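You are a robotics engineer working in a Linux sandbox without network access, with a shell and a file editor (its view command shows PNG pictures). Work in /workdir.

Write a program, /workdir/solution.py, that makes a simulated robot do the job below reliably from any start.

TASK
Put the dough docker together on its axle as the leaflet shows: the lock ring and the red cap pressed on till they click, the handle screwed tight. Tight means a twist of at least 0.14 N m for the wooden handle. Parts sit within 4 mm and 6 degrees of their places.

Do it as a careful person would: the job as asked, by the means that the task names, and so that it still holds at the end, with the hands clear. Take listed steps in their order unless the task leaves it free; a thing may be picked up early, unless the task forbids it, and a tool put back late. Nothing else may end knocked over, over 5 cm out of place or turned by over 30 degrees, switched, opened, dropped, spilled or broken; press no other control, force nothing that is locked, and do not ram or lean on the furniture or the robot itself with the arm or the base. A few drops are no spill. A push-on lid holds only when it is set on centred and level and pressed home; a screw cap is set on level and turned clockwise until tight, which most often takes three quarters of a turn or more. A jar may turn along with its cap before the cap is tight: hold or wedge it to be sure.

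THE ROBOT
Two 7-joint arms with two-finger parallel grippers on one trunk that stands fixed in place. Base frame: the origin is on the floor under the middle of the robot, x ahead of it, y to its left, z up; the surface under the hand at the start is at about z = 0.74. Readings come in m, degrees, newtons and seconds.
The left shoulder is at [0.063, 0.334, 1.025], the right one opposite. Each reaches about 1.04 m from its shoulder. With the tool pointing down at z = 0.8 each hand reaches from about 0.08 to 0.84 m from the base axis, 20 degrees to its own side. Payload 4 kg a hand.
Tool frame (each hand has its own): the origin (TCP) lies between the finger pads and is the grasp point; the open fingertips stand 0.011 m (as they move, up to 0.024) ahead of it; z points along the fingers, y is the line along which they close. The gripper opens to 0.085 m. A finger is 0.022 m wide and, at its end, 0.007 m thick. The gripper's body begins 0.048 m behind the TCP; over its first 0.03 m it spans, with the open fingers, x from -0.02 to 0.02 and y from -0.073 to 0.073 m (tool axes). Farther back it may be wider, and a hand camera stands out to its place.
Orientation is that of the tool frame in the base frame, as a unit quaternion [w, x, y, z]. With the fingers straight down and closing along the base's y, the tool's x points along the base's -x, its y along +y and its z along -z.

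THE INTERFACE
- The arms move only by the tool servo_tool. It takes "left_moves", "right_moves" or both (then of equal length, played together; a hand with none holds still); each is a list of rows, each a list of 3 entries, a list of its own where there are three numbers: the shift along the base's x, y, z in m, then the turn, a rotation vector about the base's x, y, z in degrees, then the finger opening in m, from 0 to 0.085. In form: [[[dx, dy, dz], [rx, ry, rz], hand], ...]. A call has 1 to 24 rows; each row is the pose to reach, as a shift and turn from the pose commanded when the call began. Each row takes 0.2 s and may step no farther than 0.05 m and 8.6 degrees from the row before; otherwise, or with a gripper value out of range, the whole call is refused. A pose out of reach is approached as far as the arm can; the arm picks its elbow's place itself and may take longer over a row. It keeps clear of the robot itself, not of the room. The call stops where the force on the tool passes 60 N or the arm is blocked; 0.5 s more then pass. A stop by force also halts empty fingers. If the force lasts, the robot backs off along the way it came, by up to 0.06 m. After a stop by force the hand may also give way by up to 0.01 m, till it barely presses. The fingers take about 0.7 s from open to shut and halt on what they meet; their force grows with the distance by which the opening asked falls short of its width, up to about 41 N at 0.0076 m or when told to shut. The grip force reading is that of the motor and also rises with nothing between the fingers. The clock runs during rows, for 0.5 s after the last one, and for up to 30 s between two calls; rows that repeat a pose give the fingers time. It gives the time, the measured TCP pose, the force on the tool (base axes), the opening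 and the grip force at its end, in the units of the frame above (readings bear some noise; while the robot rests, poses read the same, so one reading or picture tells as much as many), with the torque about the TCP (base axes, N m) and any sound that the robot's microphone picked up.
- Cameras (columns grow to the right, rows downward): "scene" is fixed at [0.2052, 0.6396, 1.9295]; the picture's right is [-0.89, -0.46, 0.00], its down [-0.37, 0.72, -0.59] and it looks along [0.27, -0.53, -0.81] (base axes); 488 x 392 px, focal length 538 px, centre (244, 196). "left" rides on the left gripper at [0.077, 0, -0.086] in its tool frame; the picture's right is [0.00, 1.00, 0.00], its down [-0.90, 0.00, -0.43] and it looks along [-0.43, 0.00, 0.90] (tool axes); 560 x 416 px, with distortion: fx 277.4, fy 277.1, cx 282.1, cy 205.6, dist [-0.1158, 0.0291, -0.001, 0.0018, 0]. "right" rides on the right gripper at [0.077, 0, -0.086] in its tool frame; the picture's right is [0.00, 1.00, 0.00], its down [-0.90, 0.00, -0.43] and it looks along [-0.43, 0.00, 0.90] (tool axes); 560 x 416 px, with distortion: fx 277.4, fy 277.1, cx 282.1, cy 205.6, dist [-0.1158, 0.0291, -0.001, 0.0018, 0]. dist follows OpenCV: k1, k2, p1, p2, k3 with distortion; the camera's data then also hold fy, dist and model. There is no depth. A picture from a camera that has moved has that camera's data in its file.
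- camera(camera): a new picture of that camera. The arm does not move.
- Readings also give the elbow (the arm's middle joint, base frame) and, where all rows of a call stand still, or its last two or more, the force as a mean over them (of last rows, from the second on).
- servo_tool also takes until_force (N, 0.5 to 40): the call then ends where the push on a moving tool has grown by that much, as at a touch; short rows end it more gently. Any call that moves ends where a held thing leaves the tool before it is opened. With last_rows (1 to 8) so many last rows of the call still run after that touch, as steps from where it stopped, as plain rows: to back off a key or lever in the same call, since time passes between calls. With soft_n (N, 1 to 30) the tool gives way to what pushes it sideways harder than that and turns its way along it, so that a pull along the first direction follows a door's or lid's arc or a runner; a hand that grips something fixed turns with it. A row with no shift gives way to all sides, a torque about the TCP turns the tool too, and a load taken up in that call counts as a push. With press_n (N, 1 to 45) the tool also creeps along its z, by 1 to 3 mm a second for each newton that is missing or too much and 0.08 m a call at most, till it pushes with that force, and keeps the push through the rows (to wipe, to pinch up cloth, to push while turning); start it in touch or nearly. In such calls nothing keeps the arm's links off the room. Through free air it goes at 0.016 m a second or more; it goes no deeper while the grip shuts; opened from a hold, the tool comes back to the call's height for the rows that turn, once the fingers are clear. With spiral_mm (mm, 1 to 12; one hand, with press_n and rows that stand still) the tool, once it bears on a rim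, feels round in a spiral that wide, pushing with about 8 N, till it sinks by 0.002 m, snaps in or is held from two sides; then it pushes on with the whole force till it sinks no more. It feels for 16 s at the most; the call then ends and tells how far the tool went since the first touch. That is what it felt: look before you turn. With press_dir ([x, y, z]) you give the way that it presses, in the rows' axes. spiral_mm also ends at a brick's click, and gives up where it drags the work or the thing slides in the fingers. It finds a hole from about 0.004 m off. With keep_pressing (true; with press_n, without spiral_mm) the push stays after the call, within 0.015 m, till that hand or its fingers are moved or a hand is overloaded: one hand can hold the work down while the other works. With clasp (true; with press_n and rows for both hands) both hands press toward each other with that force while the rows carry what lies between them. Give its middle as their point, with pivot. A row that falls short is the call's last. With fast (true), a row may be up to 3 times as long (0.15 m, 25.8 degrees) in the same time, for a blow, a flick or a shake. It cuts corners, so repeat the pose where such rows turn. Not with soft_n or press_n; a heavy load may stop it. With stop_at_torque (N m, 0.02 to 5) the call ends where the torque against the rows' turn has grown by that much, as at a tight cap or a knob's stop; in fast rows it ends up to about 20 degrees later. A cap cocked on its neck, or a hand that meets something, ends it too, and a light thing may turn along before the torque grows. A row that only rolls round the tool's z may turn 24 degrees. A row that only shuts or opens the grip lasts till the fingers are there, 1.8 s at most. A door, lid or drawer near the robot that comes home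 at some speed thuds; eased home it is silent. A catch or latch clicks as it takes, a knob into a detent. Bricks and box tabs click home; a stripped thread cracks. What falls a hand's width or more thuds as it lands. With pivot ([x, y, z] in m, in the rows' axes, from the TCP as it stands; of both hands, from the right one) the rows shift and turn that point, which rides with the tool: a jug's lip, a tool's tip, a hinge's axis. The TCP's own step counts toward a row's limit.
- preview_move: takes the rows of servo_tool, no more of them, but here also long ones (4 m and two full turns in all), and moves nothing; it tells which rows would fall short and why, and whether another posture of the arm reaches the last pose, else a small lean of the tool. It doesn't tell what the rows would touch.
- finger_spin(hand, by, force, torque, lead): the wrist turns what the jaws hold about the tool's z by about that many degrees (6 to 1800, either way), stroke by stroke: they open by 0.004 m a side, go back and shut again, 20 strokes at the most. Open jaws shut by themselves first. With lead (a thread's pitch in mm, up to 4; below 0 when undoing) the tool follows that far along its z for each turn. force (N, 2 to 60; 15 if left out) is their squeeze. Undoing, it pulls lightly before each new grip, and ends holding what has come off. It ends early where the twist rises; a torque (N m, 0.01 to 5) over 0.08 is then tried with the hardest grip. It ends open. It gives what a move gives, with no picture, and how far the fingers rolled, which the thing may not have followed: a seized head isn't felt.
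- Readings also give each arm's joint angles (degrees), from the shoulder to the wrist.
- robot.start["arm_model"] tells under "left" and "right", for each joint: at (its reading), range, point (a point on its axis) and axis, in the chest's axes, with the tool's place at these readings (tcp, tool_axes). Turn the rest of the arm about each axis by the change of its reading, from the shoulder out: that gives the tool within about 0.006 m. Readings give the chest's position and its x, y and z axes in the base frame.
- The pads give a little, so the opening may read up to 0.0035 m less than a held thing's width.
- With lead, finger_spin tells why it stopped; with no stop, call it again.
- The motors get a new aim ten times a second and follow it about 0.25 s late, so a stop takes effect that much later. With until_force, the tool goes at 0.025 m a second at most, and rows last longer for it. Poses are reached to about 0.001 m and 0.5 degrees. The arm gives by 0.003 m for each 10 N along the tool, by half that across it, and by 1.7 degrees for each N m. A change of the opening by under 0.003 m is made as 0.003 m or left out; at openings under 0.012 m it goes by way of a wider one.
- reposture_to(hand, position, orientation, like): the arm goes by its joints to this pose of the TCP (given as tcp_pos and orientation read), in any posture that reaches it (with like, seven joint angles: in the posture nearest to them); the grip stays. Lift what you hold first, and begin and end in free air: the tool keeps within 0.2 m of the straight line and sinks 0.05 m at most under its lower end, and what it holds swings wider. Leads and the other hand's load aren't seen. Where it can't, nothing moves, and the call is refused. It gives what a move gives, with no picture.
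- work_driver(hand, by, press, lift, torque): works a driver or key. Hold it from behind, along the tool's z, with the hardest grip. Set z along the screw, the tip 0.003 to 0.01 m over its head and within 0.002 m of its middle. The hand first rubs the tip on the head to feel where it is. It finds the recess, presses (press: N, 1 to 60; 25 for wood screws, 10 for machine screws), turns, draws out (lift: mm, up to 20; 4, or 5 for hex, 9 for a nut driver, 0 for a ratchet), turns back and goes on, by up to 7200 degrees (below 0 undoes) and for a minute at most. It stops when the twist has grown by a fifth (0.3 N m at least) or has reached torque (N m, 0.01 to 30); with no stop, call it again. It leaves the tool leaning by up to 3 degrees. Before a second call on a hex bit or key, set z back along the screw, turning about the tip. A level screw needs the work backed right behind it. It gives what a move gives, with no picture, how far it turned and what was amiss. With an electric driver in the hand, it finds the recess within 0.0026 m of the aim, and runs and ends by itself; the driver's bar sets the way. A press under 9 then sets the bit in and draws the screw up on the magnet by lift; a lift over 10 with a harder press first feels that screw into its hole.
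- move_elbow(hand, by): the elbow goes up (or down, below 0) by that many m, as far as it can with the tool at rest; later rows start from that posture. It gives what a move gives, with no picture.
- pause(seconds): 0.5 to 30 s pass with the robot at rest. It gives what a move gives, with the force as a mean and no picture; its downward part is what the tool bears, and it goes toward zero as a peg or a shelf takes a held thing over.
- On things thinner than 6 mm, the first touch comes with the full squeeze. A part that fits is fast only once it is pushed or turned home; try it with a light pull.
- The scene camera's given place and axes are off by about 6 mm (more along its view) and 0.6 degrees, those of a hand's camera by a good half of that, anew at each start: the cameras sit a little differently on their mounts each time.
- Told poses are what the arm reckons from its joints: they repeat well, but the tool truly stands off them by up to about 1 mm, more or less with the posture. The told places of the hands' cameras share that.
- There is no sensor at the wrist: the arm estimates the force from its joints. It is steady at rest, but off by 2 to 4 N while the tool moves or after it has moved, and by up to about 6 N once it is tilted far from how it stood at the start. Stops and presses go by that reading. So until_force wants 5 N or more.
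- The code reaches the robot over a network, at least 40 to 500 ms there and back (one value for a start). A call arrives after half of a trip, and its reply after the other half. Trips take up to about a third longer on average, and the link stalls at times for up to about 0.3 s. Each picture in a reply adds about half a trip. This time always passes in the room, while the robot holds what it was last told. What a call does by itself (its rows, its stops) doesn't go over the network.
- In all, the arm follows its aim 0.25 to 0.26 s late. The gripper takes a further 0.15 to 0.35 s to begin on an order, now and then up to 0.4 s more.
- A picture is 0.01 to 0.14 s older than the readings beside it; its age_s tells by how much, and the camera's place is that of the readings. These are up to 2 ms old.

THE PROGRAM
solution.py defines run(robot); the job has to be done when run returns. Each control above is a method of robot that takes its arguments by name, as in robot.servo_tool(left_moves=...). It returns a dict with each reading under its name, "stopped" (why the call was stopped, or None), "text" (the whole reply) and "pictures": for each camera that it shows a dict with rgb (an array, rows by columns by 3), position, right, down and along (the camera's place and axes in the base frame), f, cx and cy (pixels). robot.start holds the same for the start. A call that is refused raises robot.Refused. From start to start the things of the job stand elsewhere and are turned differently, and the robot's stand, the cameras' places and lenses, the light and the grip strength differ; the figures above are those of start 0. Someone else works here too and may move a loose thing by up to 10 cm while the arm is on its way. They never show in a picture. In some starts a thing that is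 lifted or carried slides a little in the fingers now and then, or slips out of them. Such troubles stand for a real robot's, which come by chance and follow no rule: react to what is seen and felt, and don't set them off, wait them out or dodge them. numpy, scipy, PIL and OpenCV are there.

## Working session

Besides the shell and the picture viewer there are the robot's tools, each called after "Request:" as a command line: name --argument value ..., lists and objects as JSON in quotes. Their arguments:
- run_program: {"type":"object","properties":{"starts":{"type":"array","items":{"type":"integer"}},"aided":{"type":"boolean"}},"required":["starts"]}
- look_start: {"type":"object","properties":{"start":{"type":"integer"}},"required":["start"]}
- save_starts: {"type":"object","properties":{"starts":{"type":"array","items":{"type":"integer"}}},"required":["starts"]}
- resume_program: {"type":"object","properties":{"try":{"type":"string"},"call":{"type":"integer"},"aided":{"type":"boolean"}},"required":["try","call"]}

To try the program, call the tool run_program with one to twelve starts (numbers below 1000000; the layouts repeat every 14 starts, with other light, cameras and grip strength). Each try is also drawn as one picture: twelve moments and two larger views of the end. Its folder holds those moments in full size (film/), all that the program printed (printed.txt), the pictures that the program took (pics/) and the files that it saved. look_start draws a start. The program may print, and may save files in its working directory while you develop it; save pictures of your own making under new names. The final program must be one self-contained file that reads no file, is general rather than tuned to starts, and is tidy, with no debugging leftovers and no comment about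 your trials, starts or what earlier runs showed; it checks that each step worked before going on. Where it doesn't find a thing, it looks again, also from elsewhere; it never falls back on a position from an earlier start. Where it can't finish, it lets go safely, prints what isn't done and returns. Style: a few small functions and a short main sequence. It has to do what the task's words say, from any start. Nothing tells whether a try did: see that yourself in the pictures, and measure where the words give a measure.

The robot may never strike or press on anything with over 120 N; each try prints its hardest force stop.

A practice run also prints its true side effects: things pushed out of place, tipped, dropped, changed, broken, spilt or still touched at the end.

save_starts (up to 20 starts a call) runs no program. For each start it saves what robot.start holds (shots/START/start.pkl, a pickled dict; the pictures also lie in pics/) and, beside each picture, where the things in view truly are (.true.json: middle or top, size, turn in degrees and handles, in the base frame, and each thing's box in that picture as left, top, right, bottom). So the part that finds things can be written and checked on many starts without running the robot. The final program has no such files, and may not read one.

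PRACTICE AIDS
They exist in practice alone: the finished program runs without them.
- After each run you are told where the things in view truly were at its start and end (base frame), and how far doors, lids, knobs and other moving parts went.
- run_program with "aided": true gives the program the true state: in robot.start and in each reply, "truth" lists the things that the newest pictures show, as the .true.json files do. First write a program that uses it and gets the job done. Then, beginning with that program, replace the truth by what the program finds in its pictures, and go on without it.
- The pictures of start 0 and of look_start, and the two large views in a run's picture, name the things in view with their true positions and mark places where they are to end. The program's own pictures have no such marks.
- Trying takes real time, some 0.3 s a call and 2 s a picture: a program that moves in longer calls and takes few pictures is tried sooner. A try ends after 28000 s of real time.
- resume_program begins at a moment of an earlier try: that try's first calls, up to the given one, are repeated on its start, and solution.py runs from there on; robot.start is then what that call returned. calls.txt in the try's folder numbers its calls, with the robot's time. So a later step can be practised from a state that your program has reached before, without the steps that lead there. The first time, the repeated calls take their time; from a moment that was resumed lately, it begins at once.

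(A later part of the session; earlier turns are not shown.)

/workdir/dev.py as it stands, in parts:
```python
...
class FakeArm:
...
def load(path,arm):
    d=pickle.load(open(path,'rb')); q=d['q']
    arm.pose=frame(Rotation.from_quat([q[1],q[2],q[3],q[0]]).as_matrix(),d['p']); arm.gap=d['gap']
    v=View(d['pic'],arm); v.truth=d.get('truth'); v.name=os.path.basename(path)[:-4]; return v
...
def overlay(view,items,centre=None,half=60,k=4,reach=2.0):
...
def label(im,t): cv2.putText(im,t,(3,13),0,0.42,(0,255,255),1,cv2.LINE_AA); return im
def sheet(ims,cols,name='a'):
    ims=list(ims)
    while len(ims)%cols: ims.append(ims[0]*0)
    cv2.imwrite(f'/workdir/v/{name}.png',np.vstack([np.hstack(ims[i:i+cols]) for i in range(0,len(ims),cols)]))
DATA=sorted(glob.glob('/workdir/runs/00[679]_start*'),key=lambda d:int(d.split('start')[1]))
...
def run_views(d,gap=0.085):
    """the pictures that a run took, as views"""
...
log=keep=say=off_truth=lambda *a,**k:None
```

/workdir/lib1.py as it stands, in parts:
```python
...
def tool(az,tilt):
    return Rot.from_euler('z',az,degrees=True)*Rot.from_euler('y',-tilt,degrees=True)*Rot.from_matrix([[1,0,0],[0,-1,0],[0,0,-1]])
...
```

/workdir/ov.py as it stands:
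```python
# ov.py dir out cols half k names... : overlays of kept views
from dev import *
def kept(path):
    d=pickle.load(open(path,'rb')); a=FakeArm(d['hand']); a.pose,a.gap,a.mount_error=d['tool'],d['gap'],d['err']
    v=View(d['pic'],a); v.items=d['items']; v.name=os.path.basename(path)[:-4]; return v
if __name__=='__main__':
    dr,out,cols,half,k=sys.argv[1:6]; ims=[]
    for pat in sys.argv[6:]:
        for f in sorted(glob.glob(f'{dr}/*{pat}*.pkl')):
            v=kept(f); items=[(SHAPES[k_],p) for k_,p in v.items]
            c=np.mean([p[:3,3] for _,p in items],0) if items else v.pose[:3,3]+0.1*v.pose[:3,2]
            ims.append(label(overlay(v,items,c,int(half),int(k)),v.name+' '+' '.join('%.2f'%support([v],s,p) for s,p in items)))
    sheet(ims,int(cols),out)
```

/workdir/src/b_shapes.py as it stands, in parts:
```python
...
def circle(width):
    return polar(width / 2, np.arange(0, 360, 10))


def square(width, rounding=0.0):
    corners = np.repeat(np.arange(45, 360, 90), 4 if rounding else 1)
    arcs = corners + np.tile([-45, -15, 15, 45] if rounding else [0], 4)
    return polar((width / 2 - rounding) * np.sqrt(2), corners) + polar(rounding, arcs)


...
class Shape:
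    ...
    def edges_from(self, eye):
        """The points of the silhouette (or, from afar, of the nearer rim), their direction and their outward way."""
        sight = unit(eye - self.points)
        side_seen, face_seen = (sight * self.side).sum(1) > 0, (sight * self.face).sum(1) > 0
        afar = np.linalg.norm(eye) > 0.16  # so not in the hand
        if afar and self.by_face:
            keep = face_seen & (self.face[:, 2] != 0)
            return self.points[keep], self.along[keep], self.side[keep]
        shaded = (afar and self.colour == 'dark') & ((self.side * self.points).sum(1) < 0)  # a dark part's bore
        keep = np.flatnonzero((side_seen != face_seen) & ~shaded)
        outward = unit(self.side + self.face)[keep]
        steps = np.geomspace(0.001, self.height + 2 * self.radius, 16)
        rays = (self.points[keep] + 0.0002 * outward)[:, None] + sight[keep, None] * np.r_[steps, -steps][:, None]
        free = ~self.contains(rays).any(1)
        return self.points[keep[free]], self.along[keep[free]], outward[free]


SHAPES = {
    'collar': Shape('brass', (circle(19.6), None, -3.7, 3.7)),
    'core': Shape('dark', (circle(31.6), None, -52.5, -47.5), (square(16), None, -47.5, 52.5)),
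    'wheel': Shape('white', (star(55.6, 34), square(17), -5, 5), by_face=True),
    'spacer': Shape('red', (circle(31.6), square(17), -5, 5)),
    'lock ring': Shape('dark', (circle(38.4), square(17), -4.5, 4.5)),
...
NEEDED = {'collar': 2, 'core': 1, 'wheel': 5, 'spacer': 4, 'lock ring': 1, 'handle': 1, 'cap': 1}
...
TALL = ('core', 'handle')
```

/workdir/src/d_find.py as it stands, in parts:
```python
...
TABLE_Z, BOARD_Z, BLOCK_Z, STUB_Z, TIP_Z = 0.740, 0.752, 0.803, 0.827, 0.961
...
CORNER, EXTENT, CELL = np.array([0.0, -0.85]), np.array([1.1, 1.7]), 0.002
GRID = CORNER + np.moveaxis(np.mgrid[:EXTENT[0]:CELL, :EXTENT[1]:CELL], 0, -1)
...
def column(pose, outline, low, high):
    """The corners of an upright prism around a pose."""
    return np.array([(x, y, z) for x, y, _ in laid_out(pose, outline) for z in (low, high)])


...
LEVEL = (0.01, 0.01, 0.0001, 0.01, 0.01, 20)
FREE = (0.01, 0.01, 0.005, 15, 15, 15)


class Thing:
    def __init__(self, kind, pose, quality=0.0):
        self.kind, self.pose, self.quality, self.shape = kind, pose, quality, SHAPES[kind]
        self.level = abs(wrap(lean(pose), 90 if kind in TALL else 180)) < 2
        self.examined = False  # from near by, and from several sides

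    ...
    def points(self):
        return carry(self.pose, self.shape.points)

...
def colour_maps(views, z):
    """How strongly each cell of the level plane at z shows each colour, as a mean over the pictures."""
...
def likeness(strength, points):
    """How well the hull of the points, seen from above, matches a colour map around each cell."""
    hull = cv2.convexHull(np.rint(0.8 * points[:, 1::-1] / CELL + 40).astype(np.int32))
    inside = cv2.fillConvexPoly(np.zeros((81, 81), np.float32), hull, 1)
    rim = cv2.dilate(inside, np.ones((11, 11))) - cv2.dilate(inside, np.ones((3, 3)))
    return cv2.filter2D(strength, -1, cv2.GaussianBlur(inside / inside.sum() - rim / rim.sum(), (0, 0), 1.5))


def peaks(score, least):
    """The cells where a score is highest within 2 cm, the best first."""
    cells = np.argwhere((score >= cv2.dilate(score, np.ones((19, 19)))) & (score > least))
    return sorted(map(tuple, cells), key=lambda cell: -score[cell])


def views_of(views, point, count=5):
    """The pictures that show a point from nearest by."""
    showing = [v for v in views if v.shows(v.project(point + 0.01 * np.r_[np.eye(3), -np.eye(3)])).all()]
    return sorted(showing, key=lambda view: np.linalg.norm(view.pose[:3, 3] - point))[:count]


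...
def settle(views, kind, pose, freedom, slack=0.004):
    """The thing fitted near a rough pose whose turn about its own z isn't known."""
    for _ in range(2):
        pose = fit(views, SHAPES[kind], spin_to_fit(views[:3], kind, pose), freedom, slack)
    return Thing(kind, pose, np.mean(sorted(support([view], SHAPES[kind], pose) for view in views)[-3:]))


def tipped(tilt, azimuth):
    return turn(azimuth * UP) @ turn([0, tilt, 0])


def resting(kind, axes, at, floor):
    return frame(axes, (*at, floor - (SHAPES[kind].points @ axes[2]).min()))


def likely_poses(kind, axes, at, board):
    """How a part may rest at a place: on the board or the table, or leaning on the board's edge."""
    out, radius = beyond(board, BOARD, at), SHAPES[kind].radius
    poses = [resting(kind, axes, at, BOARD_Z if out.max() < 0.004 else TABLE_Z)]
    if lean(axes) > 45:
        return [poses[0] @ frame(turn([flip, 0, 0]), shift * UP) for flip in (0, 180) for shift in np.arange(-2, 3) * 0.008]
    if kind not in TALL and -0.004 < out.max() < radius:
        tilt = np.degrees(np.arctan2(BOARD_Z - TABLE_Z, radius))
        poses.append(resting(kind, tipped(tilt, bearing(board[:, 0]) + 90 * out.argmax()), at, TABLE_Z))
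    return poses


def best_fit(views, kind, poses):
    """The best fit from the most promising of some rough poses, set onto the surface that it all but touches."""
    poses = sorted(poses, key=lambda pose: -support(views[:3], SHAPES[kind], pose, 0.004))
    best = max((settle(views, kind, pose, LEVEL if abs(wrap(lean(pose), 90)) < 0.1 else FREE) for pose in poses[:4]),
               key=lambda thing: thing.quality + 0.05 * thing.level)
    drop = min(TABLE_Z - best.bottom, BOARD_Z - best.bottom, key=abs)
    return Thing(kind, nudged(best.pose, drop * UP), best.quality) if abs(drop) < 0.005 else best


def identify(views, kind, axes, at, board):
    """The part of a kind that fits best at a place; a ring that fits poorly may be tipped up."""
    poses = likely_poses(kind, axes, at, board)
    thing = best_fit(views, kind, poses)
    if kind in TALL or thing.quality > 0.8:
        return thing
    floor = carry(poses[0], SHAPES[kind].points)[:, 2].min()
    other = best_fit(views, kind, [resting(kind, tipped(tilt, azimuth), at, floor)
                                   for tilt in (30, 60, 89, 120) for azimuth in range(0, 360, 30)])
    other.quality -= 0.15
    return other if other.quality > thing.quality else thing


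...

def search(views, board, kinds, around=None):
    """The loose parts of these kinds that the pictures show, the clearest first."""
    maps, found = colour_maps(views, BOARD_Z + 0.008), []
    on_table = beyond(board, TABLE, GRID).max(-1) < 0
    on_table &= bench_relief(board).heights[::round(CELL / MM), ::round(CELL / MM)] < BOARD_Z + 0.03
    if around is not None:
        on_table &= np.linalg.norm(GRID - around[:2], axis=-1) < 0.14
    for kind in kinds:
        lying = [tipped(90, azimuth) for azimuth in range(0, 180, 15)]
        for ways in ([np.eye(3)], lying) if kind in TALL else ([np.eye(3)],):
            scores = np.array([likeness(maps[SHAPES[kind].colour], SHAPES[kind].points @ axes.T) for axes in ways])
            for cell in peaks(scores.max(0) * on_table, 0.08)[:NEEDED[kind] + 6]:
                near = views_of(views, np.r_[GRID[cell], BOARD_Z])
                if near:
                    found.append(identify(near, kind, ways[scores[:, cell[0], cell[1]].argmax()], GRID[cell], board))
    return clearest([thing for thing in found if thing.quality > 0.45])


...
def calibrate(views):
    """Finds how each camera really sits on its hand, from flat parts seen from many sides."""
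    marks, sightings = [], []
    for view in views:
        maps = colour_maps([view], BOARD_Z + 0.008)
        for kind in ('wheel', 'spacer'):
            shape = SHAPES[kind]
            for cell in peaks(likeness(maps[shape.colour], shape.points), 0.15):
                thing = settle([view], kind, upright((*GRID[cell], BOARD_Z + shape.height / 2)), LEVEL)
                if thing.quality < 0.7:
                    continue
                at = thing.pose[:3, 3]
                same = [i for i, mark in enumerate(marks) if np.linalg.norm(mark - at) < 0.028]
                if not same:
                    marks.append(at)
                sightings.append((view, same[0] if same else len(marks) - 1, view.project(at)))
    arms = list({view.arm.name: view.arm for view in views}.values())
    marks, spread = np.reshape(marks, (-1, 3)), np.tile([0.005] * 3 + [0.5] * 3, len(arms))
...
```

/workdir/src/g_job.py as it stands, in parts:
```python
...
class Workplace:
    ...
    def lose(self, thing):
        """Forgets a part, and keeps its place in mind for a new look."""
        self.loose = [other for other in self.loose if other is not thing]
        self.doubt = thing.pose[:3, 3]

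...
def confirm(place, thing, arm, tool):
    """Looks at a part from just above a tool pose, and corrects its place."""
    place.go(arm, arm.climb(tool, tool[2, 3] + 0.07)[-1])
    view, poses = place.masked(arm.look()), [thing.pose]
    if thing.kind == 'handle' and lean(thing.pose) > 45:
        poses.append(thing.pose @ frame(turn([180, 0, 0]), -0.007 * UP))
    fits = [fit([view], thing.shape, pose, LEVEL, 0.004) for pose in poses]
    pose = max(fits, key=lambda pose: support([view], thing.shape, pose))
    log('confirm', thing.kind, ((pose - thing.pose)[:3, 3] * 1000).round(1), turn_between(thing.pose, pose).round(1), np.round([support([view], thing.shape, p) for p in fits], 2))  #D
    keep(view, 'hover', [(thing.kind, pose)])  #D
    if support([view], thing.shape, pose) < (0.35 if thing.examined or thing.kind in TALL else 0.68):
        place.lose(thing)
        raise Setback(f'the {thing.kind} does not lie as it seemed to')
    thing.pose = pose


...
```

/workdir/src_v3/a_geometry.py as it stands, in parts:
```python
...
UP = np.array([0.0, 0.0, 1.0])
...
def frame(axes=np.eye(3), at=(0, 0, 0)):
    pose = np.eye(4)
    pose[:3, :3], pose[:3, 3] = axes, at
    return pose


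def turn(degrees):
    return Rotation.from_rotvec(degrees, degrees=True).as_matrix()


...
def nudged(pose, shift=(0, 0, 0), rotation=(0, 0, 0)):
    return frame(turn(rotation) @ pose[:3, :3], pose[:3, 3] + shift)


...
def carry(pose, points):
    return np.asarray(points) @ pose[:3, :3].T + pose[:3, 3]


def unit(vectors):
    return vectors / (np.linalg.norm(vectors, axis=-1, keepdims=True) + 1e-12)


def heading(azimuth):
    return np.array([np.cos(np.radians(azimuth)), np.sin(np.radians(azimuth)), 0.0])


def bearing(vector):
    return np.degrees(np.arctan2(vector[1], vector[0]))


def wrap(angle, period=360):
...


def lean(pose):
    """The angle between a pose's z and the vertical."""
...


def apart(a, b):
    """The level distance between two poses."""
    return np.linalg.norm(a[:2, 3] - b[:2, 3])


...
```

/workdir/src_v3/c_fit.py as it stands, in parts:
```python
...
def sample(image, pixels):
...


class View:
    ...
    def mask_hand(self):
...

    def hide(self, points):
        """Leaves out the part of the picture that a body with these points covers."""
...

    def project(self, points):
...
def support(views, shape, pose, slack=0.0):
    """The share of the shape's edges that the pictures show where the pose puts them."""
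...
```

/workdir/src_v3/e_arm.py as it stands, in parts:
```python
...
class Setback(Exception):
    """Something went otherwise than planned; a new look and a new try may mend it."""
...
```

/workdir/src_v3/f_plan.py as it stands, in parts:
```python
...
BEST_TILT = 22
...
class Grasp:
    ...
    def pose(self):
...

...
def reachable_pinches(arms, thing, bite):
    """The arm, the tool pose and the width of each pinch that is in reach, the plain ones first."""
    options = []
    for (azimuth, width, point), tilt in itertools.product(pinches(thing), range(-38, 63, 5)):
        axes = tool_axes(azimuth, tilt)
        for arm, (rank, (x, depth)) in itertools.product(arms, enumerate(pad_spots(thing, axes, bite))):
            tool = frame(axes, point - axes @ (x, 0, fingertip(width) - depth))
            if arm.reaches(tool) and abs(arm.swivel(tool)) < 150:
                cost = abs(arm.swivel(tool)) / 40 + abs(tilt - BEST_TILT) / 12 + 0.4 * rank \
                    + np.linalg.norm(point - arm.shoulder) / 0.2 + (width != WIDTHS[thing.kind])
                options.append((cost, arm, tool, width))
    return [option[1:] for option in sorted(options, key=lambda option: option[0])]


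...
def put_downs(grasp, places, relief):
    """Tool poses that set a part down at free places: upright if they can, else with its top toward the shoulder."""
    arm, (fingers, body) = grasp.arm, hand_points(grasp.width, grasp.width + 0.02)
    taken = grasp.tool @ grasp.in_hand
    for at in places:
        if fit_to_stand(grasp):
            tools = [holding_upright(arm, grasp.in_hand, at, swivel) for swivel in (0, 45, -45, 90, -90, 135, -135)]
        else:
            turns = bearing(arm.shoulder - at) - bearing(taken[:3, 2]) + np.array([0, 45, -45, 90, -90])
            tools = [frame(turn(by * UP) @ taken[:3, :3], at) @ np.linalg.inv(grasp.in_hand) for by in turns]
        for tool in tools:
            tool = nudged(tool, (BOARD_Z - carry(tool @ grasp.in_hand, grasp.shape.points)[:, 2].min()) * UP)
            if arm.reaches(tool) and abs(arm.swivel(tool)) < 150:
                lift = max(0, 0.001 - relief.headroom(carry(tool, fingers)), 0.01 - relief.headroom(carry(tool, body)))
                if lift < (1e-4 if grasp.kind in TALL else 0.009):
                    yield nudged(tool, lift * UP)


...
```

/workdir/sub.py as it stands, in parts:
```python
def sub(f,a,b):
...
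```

View /workdir/v/a.png

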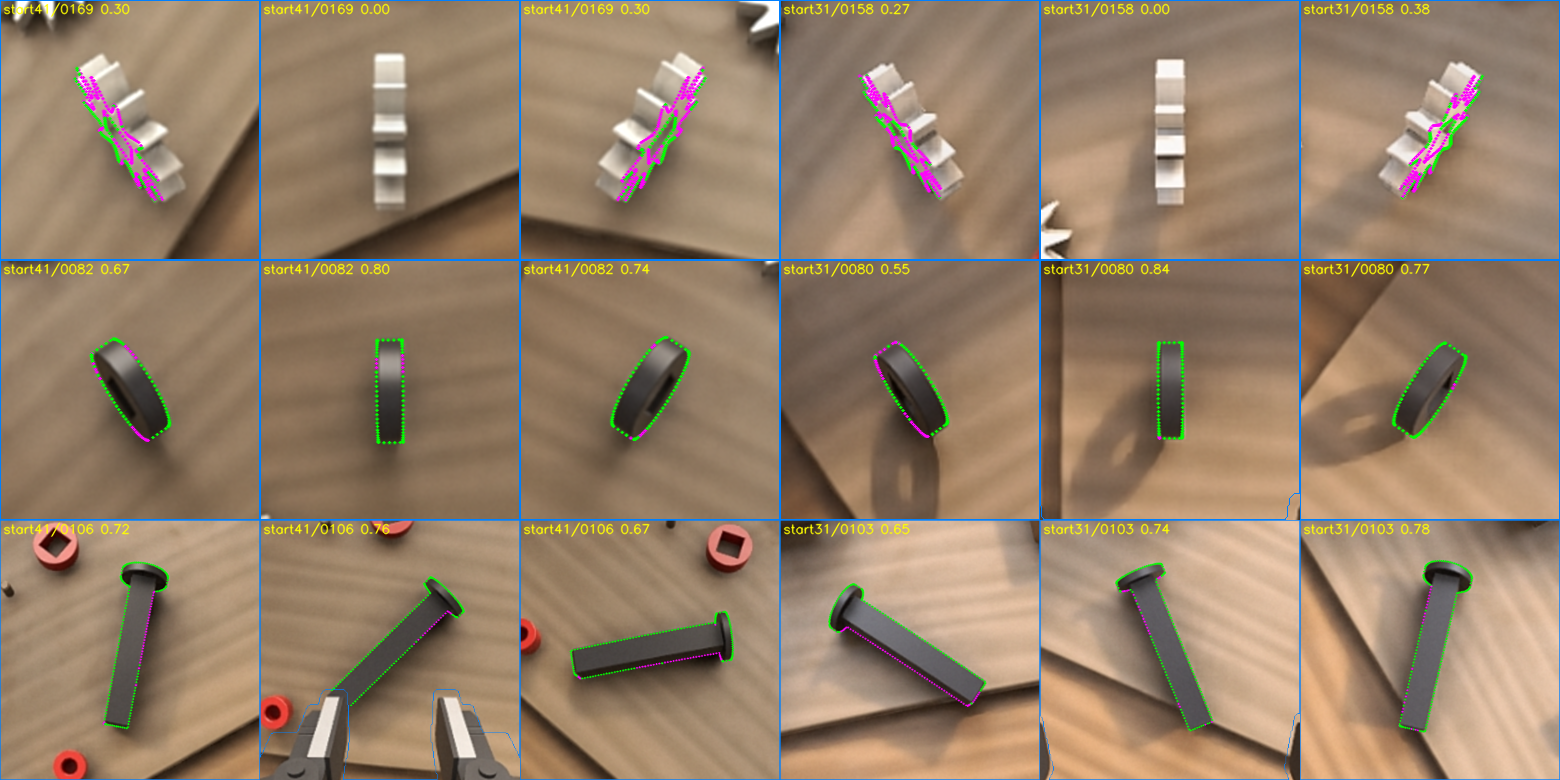

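```bash
cd /workdir && cat > p1.py <<'EOF'
from sub import sub
sub('b_shapes.py',"        if afar and self.by_face:\n","        if afar and self.by_face and abs(unit(eye)[2]) > 0.45:\n")
sub('d_find.py',"        self.level = abs(wrap(lean(pose), 90 if kind in TALL else 180)) < 2\n",
 "        self.level = abs(wrap(lean(pose), 90)) < 5 if kind in TALL else abs(wrap(lean(pose), 180)) < 2\n")
sub('d_find.py',"""        return [poses[0] @ frame(turn([flip, 0, 0]), shift * UP) for flip in (0, 180) for shift in np.arange(-2, 3) * 0.008]
""","""        along = 0.008 * heading(bearing(axes[:, 2]))
        return [nudged(poses[0], steps * along, yaw * UP) for yaw in (0, 180) for steps in range(-2, 3)]
""")
sub('d_find.py',"LEVEL if abs(wrap(lean(pose), 90)) < 0.1 else FREE)","LEVEL if Thing(kind, pose).level else FREE)")
sub('d_find.py','''def identify(views, kind, axes, at, board):
    """The part of a kind that fits best at a place; a ring that fits poorly may be tipped up."""
    poses = likely_poses(kind, axes, at, board)
    thing = best_fit(views, kind, poses)
    if kind in TALL or thing.quality > 0.8:
        return thing
    floor = carry(poses[0], SHAPES[kind].points)[:, 2].min()
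    other = best_fit(views, kind, [resting(kind, tipped(tilt, azimuth), at, floor)
                                   for tilt in (30, 60, 89, 120) for azimuth in range(0, 360, 30)])
    other.quality -= 0.15
    return other if other.quality > thing.quality else thing
''','''def shows_bore(views, cap):
    """Whether what was taken for a cap's dome is dark in the middle, and so is its open end."""
    rings = carry(cap.pose, [np.c_[circle(width), np.full(36, cap.shape.height / 2)] for width in (0.004, 0.016)])
    middle, rim = np.mean([sample(view.rgb, view.project(rings))[..., 0].mean(1) for view in views], 0)
    log('bore', cap.pose[:3, 3], round(lean(cap.pose)), round(cap.quality, 2), round(middle / rim, 2)) if cap.quality > 0.45 else 0  #D
    return middle < 0.65 * rim


def identify(views, kind, axes, at, board):
    """The part of a kind that fits best at a place; a ring that fits poorly may be tipped up."""
    poses = likely_poses(kind, axes, at, board)
    thing = best_fit(views, kind, poses)
    if kind not in TALL and thing.quality < 0.8:
        other = best_fit(views, kind, [resting(kind, tipped(tilt, azimuth), at, Thing(kind, poses[0]).bottom)
                                       for tilt in (30, 60, 89) for azimuth in range(0, 360, 30)])
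        other.quality -= 0.15
        thing = max(thing, other, key=lambda thing: thing.quality)
    if kind == 'cap' and lean(thing.pose) < 45 and shows_bore(views, thing):
        return best_fit(views, kind, [pose @ OVERTURNED for pose in poses])
    return thing
''')
sub('d_find.py',"FREE = (0.01, 0.01, 0.005, 15, 15, 15)\n","FREE = (0.01, 0.01, 0.005, 15, 15, 15)\nOVERTURNED = frame(turn([180, 0, 0]))\n")
sub('g_job.py',"        poses.append(thing.pose @ frame(turn([180, 0, 0]), -0.007 * UP))\n","        poses.append(thing.pose @ frame(at=-0.007 * UP) @ OVERTURNED)\n")
sub('d_find.py',"        lying = [tipped(90, azimuth) for azimuth in range(0, 180, 15)]\n","        lying = [tipped(94.4 if kind == 'core' else 90, azimuth) for azimuth in range(0, 180, 15)]\n")
sub('g_job.py',"else 0.68):","else 0.6):")
sub('f_plan.py','''    options = []
    for (azimuth, width, point), tilt in''','''    options, best_tilt = [], 55 if upside_down(thing.pose) else BEST_TILT
    for (azimuth, width, point), tilt in''')
sub('f_plan.py',"abs(tilt - BEST_TILT) / 12","abs(tilt - best_tilt) / 12")
sub('f_plan.py','''    taken = grasp.tool @ grasp.in_hand
    for at in places:''','''    taken = grasp.tool @ grasp.in_hand
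    if upside_down(taken):  # it is turned over in two goes, by way of its side
        taken = nudged(taken, rotation=-90 * grasp.tool[:3, 1])
    for at in places:''')
sub('a_geometry.py','''def apart(a, b):''','''def upside_down(pose):
    return lean(pose) > 135


def apart(a, b):''')
EOF
python3 p1.py && cat > t18.py <<'EOF'
from ov import *
import dev
dev.log=print
from multiprocessing import Pool
def one(f):
    cv2.setNumThreads(1)
    B=pickle.load(open(f'runs/{f[:11]}/cp_odd.pkl','rb'))
    if f.endswith('survey'):
        V=run_views('runs/'+f[:11])[-10:]
        for v in V: v.arm.mount_error=B['arms'][v.arm.name=='right'][3]
        p=None
    else:
        V=[kept(f'runs/{f}_odd{i}.pkl') for i in range(3)]; k,p=V[0].items[0]
    B=B['board']
    for v in V: v.mask_hand(); v.hide(column(B, square(0.064), BOARD_Z, BLOCK_Z)); v.hide(column(B, circle(0.008), BLOCK_Z, TIP_Z))
    th=search(V,B,NEEDED,None if p is None else p[:3,3])
    print(f,'' if p is None else (k,p[:3,3].round(3),round(lean(p))),[(t.kind,t.pose[:3,3].round(3).tolist(),round(lean(t.pose)),round(float(t.quality),2)) for t in th if lean(t.pose)>3 or t.quality<0.7 or t.kind=='cap'],flush=True)
with Pool(2) as p: p.map(one,['023_start41/0060','023_start31/0060','023_start41/0169','023_start31/0158','023_start41/0082','023_start31/0080','023_start41/0106','023_start31/0103','023_start31/0136','023_start41/survey','023_start31/survey'],1)
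EOF
time python3 t18.py
```

```text
bore [0.5315 0.1224 0.7605] 0 0.87 0.29
023_start31/0060 ('cap', array([0.531, 0.123, 0.761]), 180) [('cap', [0.531, 0.123, 0.761], 180, 0.84)]
bore [ 0.4932 -0.2069  0.766 ] 1 0.74 0.27
023_start41/0060 ('cap', array([ 0.493, -0.207,  0.761]), 180) [('cap', [0.493, -0.207, 0.761], 180, 0.89)]
bore [0.531  0.121  0.7605] 0 0.86 0.47
023_start31/0158 ('wheel', array([0.62 , 0.211, 0.779]), 90) [('cap', [0.532, 0.123, 0.761], 180, 0.79), ('spacer', [0.546, 0.2, 0.768], 89, 0.76)]
023_start41/0169 ('wheel', array([0.494, 0.143, 0.78 ]), 90) []
023_start41/0082 ('lock ring', array([0.643, 0.218, 0.771]), 90) [('wheel', [0.596, 0.302, 0.754], 20, 0.79), ('lock ring', [0.644, 0.218, 0.771], 90, 0.59)]
023_start31/0080 ('lock ring', array([0.592, 0.41 , 0.771]), 90) [('wheel', [0.684, 0.479, 0.754], 21, 0.85), ('lock ring', [0.6, 0.41, 0.771], 91, 0.57)]
bore [ 0.4934 -0.2068  0.7618] 7 0.72 0.27
023_start41/0106 ('core', array([ 0.543, -0.282,  0.769]), 90) [('cap', [0.493, -0.207, 0.761], 180, 0.84), ('core', [0.543, -0.281, 0.764], 94, 0.71)]
023_start31/0103 ('core', array([ 0.552, -0.025,  0.767]), 90) [('core', [0.552, -0.025, 0.764], 94, 0.69)]
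bore [0.5315 0.1211 0.7605] 0 0.75 0.35
023_start31/0136 ('spacer', array([0.545, 0.202, 0.768]), 90) [('cap', [0.531, 0.123, 0.761], 180, 0.82), ('spacer', [0.546, 0.2, 0.768], 88, 0.75)]
bore [ 0.492  -0.2079  0.7605] 0 0.73 0.66
bore [ 0.6306 -0.4589  0.7605] 0 0.48 0.86
bore [ 0.707  -0.3262  0.7605] 0 0.55 0.43
bore [ 0.6303 -0.4509  0.7605] 0 0.59 0.48
023_start41/survey  [('core', [0.542, -0.281, 0.764], 94, 0.95), ('handle', [0.731, -0.278, 0.764], 90, 0.87), ('lock ring', [0.645, 0.218, 0.771], 89, 0.79), ('wheel', [0.596, 0.302, 0.754], 19, 0.76), ('cap', [0.492, -0.208, 0.761], 0, 0.73)]
bore [0.5313 0.1231 0.7605] 0 0.93 0.37
bore [ 0.8187 -0.223   0.7605] 0 0.53 0.81
bore [ 0.7446 -0.1267  0.7605] 0 0.5 0.68
023_start31/survey  [('cap', [0.532, 0.123, 0.761], 180, 0.95), ('wheel', [0.683, 0.479, 0.755], 21, 0.85), ('handle', [0.661, -0.126, 0.764], 90, 0.81), ('core', [0.552, -0.025, 0.764], 94, 0.81), ('spacer', [0.546, 0.2, 0.768], 92, 0.77), ('lock ring', [0.6, 0.414, 0.763], 22, 0.61)]
real	0m46.210s
user	1m28.265s
sys	0m0.523s
```

```bash
cd /workdir && cat > t19.py <<'EOF'
from ov import *
ims=[]
for f in ['023_start41/0169','023_start31/0158']:
  for far in (0,1):
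    C=pickle.load(open(f'runs/{f[:11]}/cp_odd.pkl','rb')); B=C['board']
    V=[kept(f'runs/{f}_odd{i}.pkl') for i in range(3)]; k,p=V[0].items[0]
    if far:
        V=run_views('runs/'+f[:11])[-10:]
        for v in V: v.arm.mount_error=C['arms'][v.arm.name=='right'][3]; v.mask_hand()
    N=views_of(V,p[:3,3])
    t=settle(N,k,p,FREE); print(f,far,'true start',round(t.quality,2),[round(support([v],t.shape,t.pose),2) for v in N])
    for z in (0.008,0.028):
        m=colour_maps(V,BOARD_Z+z)['white']
        for ways in ([np.eye(3)],[tipped(90,a) for a in range(0,180,15)]):
            sc=np.array([likeness(m,SHAPES[k].points@a.T) for a in ways])
            pk=[(i,c) for i,c in enumerate(peaks(sc.max(0),0.03)) if np.linalg.norm(GRID[c]-p[:2,3])<0.04]
            print('  z',z,len(ways),[(i,((GRID[c]-p[:2,3])*1000).round(),round(float(sc.max(0)[c]),2)) for i,c in pk], [(round(lean(x.pose)),round(x.quality,2)) for x in [identify(N,k,np.eye(3),GRID[c],B) for i,c in pk[:1]]])
        c=np.rint((p[:2,3]-CORNER)/CELL).astype(int)
        ims.append(cv2.resize(np.clip(m[c[0]-40:c[0]+40,c[1]-40:c[1]+40]*400+60,0,255).astype(np.uint8),(200,200)))
sheet(ims,4)
EOF
python3 t19.py
```

```text
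023_start41/0169 0 true start 0.68 [np.float64(0.84), np.float64(0.62), np.float64(0.59)]
  z 0.008 1 [(8, array([ 24., -11.]), 0.09), (13, array([-14.,  -7.]), 0.06)] [(91, np.float64(0.07))]
  z 0.008 12 [(8, array([ 22., -11.]), 0.11), (10, array([-14.,   9.]), 0.1)] [(89, np.float64(0.14))]
  z 0.028 1 [(10, array([16., -7.]), 0.07), (12, array([-16.,  -9.]), 0.06), (19, array([-14.,  21.]), 0.05)] [(91, np.float64(0.14))]
  z 0.028 12 [(3, array([ 6., -3.]), 0.16)] [(90, np.float64(0.31))]
023_start41/0169 1 true start 0.84 [np.float64(0.76), np.float64(0.84), np.float64(0.92), np.float64(0.3), np.float64(0.74)]
  z 0.008 1 [(23, array([-12.,  21.]), 0.11)] [(0, np.float64(0.14))]
  z 0.008 12 [(16, array([2., 1.]), 0.15)] [(90, np.float64(0.69))]
  z 0.028 1 [(15, array([-2.,  7.]), 0.13)] [(90, np.float64(0.54))]
  z 0.028 12 [(2, array([ 6., -1.]), 0.24)] [(90, np.float64(0.53))]
023_start31/0158 0 true start 0.75 [np.float64(0.88), np.float64(0.62), np.float64(0.76)]
  z 0.008 1 [(10, array([14., -5.]), 0.08)] [(90, np.float64(0.26))]
  z 0.008 12 [(7, array([14., -3.]), 0.15)] [(90, np.float64(0.26))]
  z 0.028 1 [(11, array([ 6., -3.]), 0.08)] [(90, np.float64(0.39))]
  z 0.028 12 [(2, array([ 4., -1.]), 0.2)] [(90, np.float64(0.61))]
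023_start31/0158 1 true start 0.84 [np.float64(0.86), np.float64(0.71), np.float64(0.85), np.float64(0.76), np.float64(0.81)]
  z 0.008 1 [(10, array([10., 13.]), 0.14)] [(0, np.float64(0.15))]
  z 0.008 12 [(10, array([6., 5.]), 0.17)] [(92, np.float64(0.5))]
  z 0.028 1 [(6, array([4., 5.]), 0.18)] [(90, np.float64(0.69))]
  z 0.028 12 [(6, array([4., 1.]), 0.22)] [(90, np.float64(0.69))]
```

```bash
cd /workdir && cat > p1.py <<'EOF'
from sub import sub
sub('d_find.py',"along = 0.008 * heading(","along = min(0.008, SHAPES[kind].height / 4) * heading(")
sub('d_find.py','''def search(views, board, kinds, around=None):
    """The loose parts of these kinds that the pictures show, the clearest first."""
    maps, found = colour_maps(views, BOARD_Z + 0.008), []
''','''def postures(kind):
    """The ways in which a kind is looked for: the height over the board, and the axes it may have there."""
    yield 0.008, [np.eye(3)]
    if kind in ON_SIDE:
        height, tilt = ON_SIDE[kind]
        yield height, [tipped(tilt, azimuth) for azimuth in range(0, 180, 15)]


def search(views, board, kinds, around=None):
    """The loose parts of these kinds that the pictures show, the clearest first."""
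    maps, found = functools.lru_cache(lambda height: colour_maps(views, BOARD_Z + height)), []
''')
sub('d_find.py','''        lying = [tipped(94.4 if kind == 'core' else 90, azimuth) for azimuth in range(0, 180, 15)]
        for ways in ([np.eye(3)], lying) if kind in TALL else ([np.eye(3)],):
            scores = np.array([likeness(maps[SHAPES[kind].colour], SHAPES[kind].points @ axes.T) for axes in ways])
''','''        shape = SHAPES[kind]
        for height, ways in postures(kind):
            scores = np.array([likeness(maps(height)[shape.colour], shape.points @ axes.T) for axes in ways])
''')
sub('d_find.py',"OVERTURNED = frame(turn([180, 0, 0]))\n","""OVERTURNED = frame(turn([180, 0, 0]))
ON_SIDE = {'core': (0.008, 94.4), 'handle': (0.008, 90), 'wheel': (0.028, 90)}
""")
sub('d_find.py','''def shows_bore(views, cap):
    """Whether what was taken for a cap's dome is dark in the middle, and so is its open end."""
    rings = carry(cap.pose, [np.c_[circle(width), np.full(36, cap.shape.height / 2)] for width in (0.004, 0.016)])
''','''def is_overturned_cap(views, thing):
    """Whether what was taken for the cap's dome is dark in the middle, and so is its open end."""
    if thing.kind != 'cap' or lean(thing.pose) > 45:
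        return False
    rings = carry(thing.pose, [np.c_[circle(width), np.full(36, thing.shape.height / 2)] for width in (0.004, 0.016)])
''')
sub('d_find.py',"log('bore', cap.pose[:3, 3], round(lean(cap.pose)), round(cap.quality, 2), round(middle / rim, 2)) if cap.quality > 0.45 else 0","log('bore', thing.pose[:3, 3], round(lean(thing.pose)), round(thing.quality, 2), round(middle / rim, 2)) if thing.quality > 0.62 else 0")
sub('d_find.py',"middle < 0.65 * rim","middle < 0.7 * rim")
sub('d_find.py',"if kind == 'cap' and lean(thing.pose) < 45 and shows_bore(views, thing):","if is_overturned_cap(views, thing):")
sub('g_job.py','''    if support([view], thing.shape, pose) < (0.35 if thing.examined or thing.kind in TALL else 0.6):
        place.lose(thing)
        raise Setback(f'the {thing.kind} does not lie as it seemed to')
    thing.pose = pose
''','''    thing.pose, least = pose, 0.35 if thing.examined or thing.kind in TALL else 0.6
    if support([view], thing.shape, pose) < least or is_overturned_cap([view], thing):
        place.lose(thing)
        raise Setback(f'the {thing.kind} does not lie as it seemed to')
''')
EOF
python3 p1.py && time python3 t18.py && sed -i 's/^cal=/import dev; dev.log=lambda *a: a[0]=="bore" and print(*a)\ncal=/' t6.py && time python3 t6.py
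```

```text
bore [0.5315 0.1224 0.7605] 0 0.87 0.29
023_start31/0060 ('cap', array([0.531, 0.123, 0.761]), 180) [('cap', [0.531, 0.123, 0.761], 180, 0.84)]
bore [ 0.4932 -0.2069  0.766 ] 1 0.74 0.27
023_start41/0060 ('cap', array([ 0.493, -0.207,  0.761]), 180) [('cap', [0.493, -0.207, 0.761], 180, 0.89), ('wheel', [0.465, -0.248, 0.767], 94, 0.53)]
023_start41/0169 ('wheel', array([0.494, 0.143, 0.78 ]), 90) [('wheel', [0.464, 0.254, 0.773], 92, 0.47), ('wheel', [0.5, 0.14, 0.779], 90, 0.45)]
bore [0.531  0.121  0.7605] 0 0.86 0.47
023_start31/0158 ('wheel', array([0.62 , 0.211, 0.779]), 90) [('cap', [0.532, 0.123, 0.761], 180, 0.79), ('spacer', [0.546, 0.2, 0.768], 89, 0.76), ('wheel', [0.62, 0.211, 0.779], 90, 0.61)]
023_start41/0082 ('lock ring', array([0.643, 0.218, 0.771]), 90) [('wheel', [0.596, 0.302, 0.754], 20, 0.79), ('lock ring', [0.644, 0.218, 0.771], 90, 0.59)]
023_start31/0080 ('lock ring', array([0.592, 0.41 , 0.771]), 90) [('wheel', [0.684, 0.479, 0.754], 21, 0.85), ('lock ring', [0.6, 0.41, 0.771], 91, 0.57)]
bore [ 0.4934 -0.2068  0.7618] 7 0.72 0.27
023_start41/0106 ('core', array([ 0.543, -0.282,  0.769]), 90) [('cap', [0.493, -0.207, 0.761], 180, 0.84), ('core', [0.543, -0.281, 0.764], 94, 0.71), ('wheel', [0.467, -0.358, 0.768], 85, 0.59), ('wheel', [0.467, -0.248, 0.767], 95, 0.55)]
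023_start31/0103 ('core', array([ 0.552, -0.025,  0.767]), 90) [('core', [0.552, -0.025, 0.764], 94, 0.69), ('wheel', [0.544, -0.177, 0.768], 89, 0.49)]
bore [0.5315 0.1211 0.7605] 0 0.75 0.35
023_start31/0136 ('spacer', array([0.545, 0.202, 0.768]), 90) [('cap', [0.531, 0.123, 0.761], 180, 0.82), ('spacer', [0.546, 0.2, 0.768], 88, 0.75), ('wheel', [0.474, 0.324, 0.78], 94, 0.69), ('wheel', [0.499, 0.163, 0.774], 94, 0.5)]
bore [ 0.492  -0.2079  0.7605] 0 0.73 0.66
023_start41/survey  [('core', [0.542, -0.281, 0.764], 94, 0.95), ('cap', [0.493, -0.207, 0.761], 180, 0.93), ('handle', [0.731, -0.278, 0.764], 90, 0.87), ('lock ring', [0.645, 0.218, 0.771], 89, 0.79), ('wheel', [0.596, 0.302, 0.754], 19, 0.76), ('wheel', [0.927, -0.373, 0.768], 104, 0.75), ('wheel', [0.5, 0.141, 0.779], 90, 0.69)]
bore [0.5313 0.1231 0.7605] 0 0.93 0.37
023_start31/survey  [('cap', [0.532, 0.123, 0.761], 180, 0.95), ('wheel', [0.683, 0.479, 0.755], 21, 0.85), ('wheel', [0.62, 0.211, 0.779], 90, 0.84), ('handle', [0.661, -0.126, 0.764], 90, 0.81), ('core', [0.552, -0.025, 0.764], 94, 0.81), ('spacer', [0.546, 0.2, 0.768], 92, 0.77), ('lock ring', [0.6, 0.414, 0.763], 22, 0.61), ('wheel', [0.974, -0.102, 0.773], 89, 0.5)]
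bore [0.603 0.073 0.761] 0 0.88 1.13
bore [ 0.476 -0.01   0.761] 0 0.82 1.13
bore [ 0.583 -0.355  0.761] 0 0.94 1.12
bore [ 0.59  -0.168  0.761] 0 0.89 1.1
bore [ 0.502 -0.252  0.761] 0 0.95 1.1
bore [ 0.587 -0.058  0.761] 0 0.9 1.12
bore [ 0.579 -0.146  0.761] 0 0.82 1.11
bore [ 0.499 -0.182  0.761] 0 0.91 1.1
bore [0.613 0.064 0.761] 0 0.93 1.14
bore [ 0.536 -0.076  0.761] 0 0.96 1.16
bore [ 0.489 -0.082  0.761] 0 0.93 1.11
bore [ 0.553 -0.158  0.761] 0 0.91 1.08
bore [ 0.522 -0.096  0.761] 0 0.8 1.15
0: board err [-0.098 -0.321] yaw -0.2 2.0s 29.6s minq 0.50
   collar err [ 0.184  0.914 -0.276] lean 50/0 yaw 0 q 0.59
   lock ring err [-0.883  0.531  0.5  ] lean 0/0 yaw -5 q 0.83
   handle err [-3.846  3.121  0.   ] lean 90/91 yaw 9 q 0.50
2: board err [-0.383  0.122] yaw -0.5 2.0s 27.5s minq 0.83
   lock ring err [-0.989  0.439  0.5  ] lean 0/0 yaw 5 q 0.96
3: board err [0.611 0.099] yaw 0.0 2.1s 29.9s minq 0.79
   lock ring err [-0.068 -0.102  0.5  ] lean 0/0 yaw -38 q 0.92
   handle err [ 2.134 -0.736  0.   ] lean 90/91 yaw -2 q 0.82
4: board err [-0.215  1.245] yaw 0.2 2.1s 26.4s minq 0.64
   lock ring err [-0.65   0.573  0.5  ] lean 0/0 yaw 32 q 0.97
   handle err [-2.     0.266  0.   ] lean 90/91 yaw 0 q 0.64
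5: board err [0.277 0.995] yaw -0.5 1.8s 28.2s minq 0.70
   lock ring err [-0.101  0.461  0.5  ] lean 0/0 yaw -15 q 0.87
6: board err [-1.223  0.677] yaw 0.0 1.9s 29.2s minq 0.72
   collar err [-0.571  0.779 -1.153] lean 37/49 yaw 0 q 0.76
   wheel err [-2.147 -0.378 -0.45 ] lean 21/22 yaw 0 q 0.78
   lock ring err [-1.072  0.996  0.5  ] lean 0/0 yaw 32 q 0.94
   EXTRA wheel [ 0.94  -0.35   0.768] 78 q 0.51
   EXTRA handle [ 0.958 -0.382  0.752] 90 q 0.49
7: board err [-1.036  0.157] yaw 0.0 1.8s 25.3s minq 0.77
   spacer err [-1.238  0.789  0.748] lean 46/37 yaw 0 q 0.77
   lock ring err [-1.484  0.196  0.5  ] lean 0/0 yaw -32 q 0.96
   EXTRA wheel [0.244 0.231 0.764] 50 q 0.72
   EXTRA wheel [0.244 0.191 0.764] 51 q 0.63
   EXTRA handle [ 0.977 -0.348  0.752] 90 q 0.46
8: board err [-1.147  0.034] yaw -0.5 1.9s 31.6s minq 0.67
   collar err [ 0.383  0.542 -1.319] lean 36/48 yaw 0 q 0.72
   wheel err [-0.048 -0.534 -0.436] lean 16/18 yaw 0 q 0.67
   lock ring err [-0.211  0.019  0.5  ] lean 0/0 yaw -17 q 0.89
9: board err [-0.198 -0.002] yaw 0.2 1.9s 30.4s minq 0.81
   EXTRA wheel [0.247 0.231 0.768] 47 q 0.56
11: board err [-1.693 -0.807] yaw -0.2 1.8s 27.6s minq 0.84
   EXTRA wheel [0.908 0.2   0.767] 92 q 0.46
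   EXTRA handle [ 1.002 -0.274  0.752] 90 q 0.45
13: board err [ 0.767 -0.441] yaw 0.0 1.9s 31.2s minq 0.80
   lock ring err [ 0.116 -0.158  0.5  ] lean 0/0 yaw -27 q 0.95
24: board err [ 0.408 -0.351] yaw 0.5 1.9s 28.6s minq 0.71
   lock ring err [-0.613  0.175  0.5  ] lean 0/0 yaw -11 q 0.95
   EXTRA handle [0.961 0.394 0.752] 90 q 0.52
26: board err [-1.18   0.634] yaw 0.2 1.7s 31.0s minq 0.65
   core err [-0.66 -0.02 -0.5 ] lean 0/0 yaw -1 q 0.68
   lock ring err [-0.62   1.287  0.5  ] lean 0/0 yaw 20 q 0.89
   handle err [-0.847  0.997  0.   ] lean 90/91 yaw 1 q 0.65
real	1m27.638s
user	2m49.876s
sys	0m0.612s

real	3m36.913s
user	6m38.607s
sys	0m1.422s
```

```bash
cd /workdir && cat > t20.py <<'EOF'
from ov import *
import dev; dev.log=print
for f in sorted(glob.glob('runs/02*/*hover.pkl')):
    v=kept(f); k,p=v.items[0]
    if k=='cap': is_overturned_cap([v],Thing(k,p,1))
EOF
python3 t20.py
```

```text
bore [0.6135 0.063  0.7605] 0 1 1.05
bore [ 0.4756 -0.0115  0.7605] 0 1 1.04
bore [ 0.498  -0.1825  0.7605] 0 1 1.08
bore [0.6136 0.0629 0.7605] 0 1 1.05
bore [ 0.5209 -0.0965  0.7605] 0 1 1.07
bore [ 0.5892 -0.1701  0.7605] 0 1 1.08
bore [ 0.5371 -0.0771  0.7605] 0 1 1.06
bore [ 0.489  -0.0817  0.7605] 0 1 1.08
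bore [ 0.5033 -0.2531  0.7605] 0 1 1.06
bore [ 0.5016 -0.2599  0.7605] 0 1 1.05
bore [ 0.5881 -0.3938  0.7605] 0 1 1.18
bore [ 0.5164 -0.0146  0.7605] 0 1 1.2
bore [ 0.5155 -0.016   0.7605] 0 1 1.04
bore [ 0.5885 -0.0578  0.7605] 0 1 1.06
bore [ 0.5796 -0.1471  0.7605] 0 1 1.06
bore [0.6022 0.0717 0.7605] 0 1 1.13
bore [ 0.5538 -0.157   0.7605] 0 1 1.1
```

```bash
cd /workdir && sed -i 's/middle < 0.7 \* rim/middle < 0.8 * rim/' src/d_find.py && cat > t21.py <<'EOF'
from ov import *
ims=[]
cal=pickle.load(open('cal.pkl','rb'))
def sets():
  for f in ['023_start41/0060','023_start41/0169','023_start31/0158','023_start41/0106','023_start31/0103','023_start31/0136','023_start41/survey','023_start31/survey']:
    B=pickle.load(open(f'runs/{f[:11]}/cp_odd.pkl','rb'))
    if f.endswith('survey'):
        V=run_views('runs/'+f[:11])[-10:]
        for v in V: v.arm.mount_error=B['arms'][v.arm.name=='right'][3]
        p=None
    else:
        V=[kept(f'runs/{f}_odd{i}.pkl') for i in range(3)]; k,p=V[0].items[0]
    yield f,V,B['board'],None if p is None else p[:3,3]
  F=pickle.load(open('found.pkl','rb'))
  for d in DATA:
    if d.endswith(('t6','t7','t9','t11')):
      arms={h:FakeArm(h) for h in('left','right')}
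      for h in arms: arms[h].mount_error=cal[d][h]
      yield d[-10:],[load(f'{d}/sv_{h}{i}.pkl',arms[h]) for h in arms for i in range(5)],F[d][0],None
if __name__=='__main__':
  for f,V,B,at in sets():
    for v in V: v.mask_hand(); v.hide(column(B, square(0.064), BOARD_Z, BLOCK_Z)); v.hide(column(B, circle(0.008), BLOCK_Z, TIP_Z))
    for t in search(V,B,['wheel'],at):
        if lean(t.pose)>40:
            N=views_of(V,t.pose[:3,3]); v=max(N,key=lambda v:support([v],t.shape,t.pose)) if N else V[0]
            print(f,t.pose[:3,3],round(lean(t.pose)),round(t.quality,2),len(N),[round(float(support([v],t.shape,t.pose)),2) for v in N])
            ims.append(label(overlay(v,[(t.shape,t.pose)],None,65,2),f[4:]+' %.2f'%t.quality))
  sheet(ims,6)
EOF
python3 t21.py
```

```text
023_start41/0060 [ 0.4648 -0.2481  0.7675] 94 0.53 2 [0.7, 0.34]
023_start41/0169 [0.4637 0.2538 0.773 ] 92 0.47 2 [0.68, 0.26]
023_start41/0169 [0.5003 0.1398 0.7792] 90 0.45 3 [0.66, 0.28, 0.36]
023_start31/0158 [0.6198 0.2109 0.7791] 90 0.61 3 [0.89, 0.56, 0.76]
023_start41/0106 [ 0.4671 -0.358   0.7677] 85 0.59 2 [0.68, 0.45]
023_start41/0106 [ 0.467  -0.2479  0.7674] 95 0.55 2 [0.44, 0.67]
023_start31/0103 [ 0.5441 -0.1774  0.7679] 89 0.49 2 [0.71, 0.26]
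023_start31/0136 [0.4738 0.3236 0.7798] 94 0.69 1 [0.68]
023_start31/0136 [0.4987 0.1634 0.774 ] 94 0.5 2 [0.33, 0.67]
023_start41/survey [ 0.9272 -0.373   0.7681] 104 0.75 1 [0.75]
023_start41/survey [0.5003 0.1405 0.7792] 90 0.69 5 [0.57, 0.61, 0.83, 0.22, 0.62]
023_start41/survey [ 0.7354 -0.2706  0.7892] 79 0.52 5 [0.1, 0.75, 0.45, 0.35, 0.2]
023_start31/survey [0.6199 0.2113 0.7791] 90 0.84 5 [0.86, 0.72, 0.85, 0.76, 0.79]
023_start31/survey [ 0.9744 -0.1021  0.7734] 89 0.5 2 [0.7, 0.3]
007_start6 [ 0.9397 -0.3503  0.7682] 78 0.51 1 [0.65]
009_start7 [0.244  0.2307 0.7639] 50 0.72 1 [0.11]
009_start7 [0.2443 0.1912 0.7643] 51 0.63 1 [0.17]
009_start9 [0.2466 0.2308 0.7685] 47 0.56 1 [0.71]
09_start11 [0.9085 0.2004 0.7673] 92 0.46 2 [0.42, 0.51]
```

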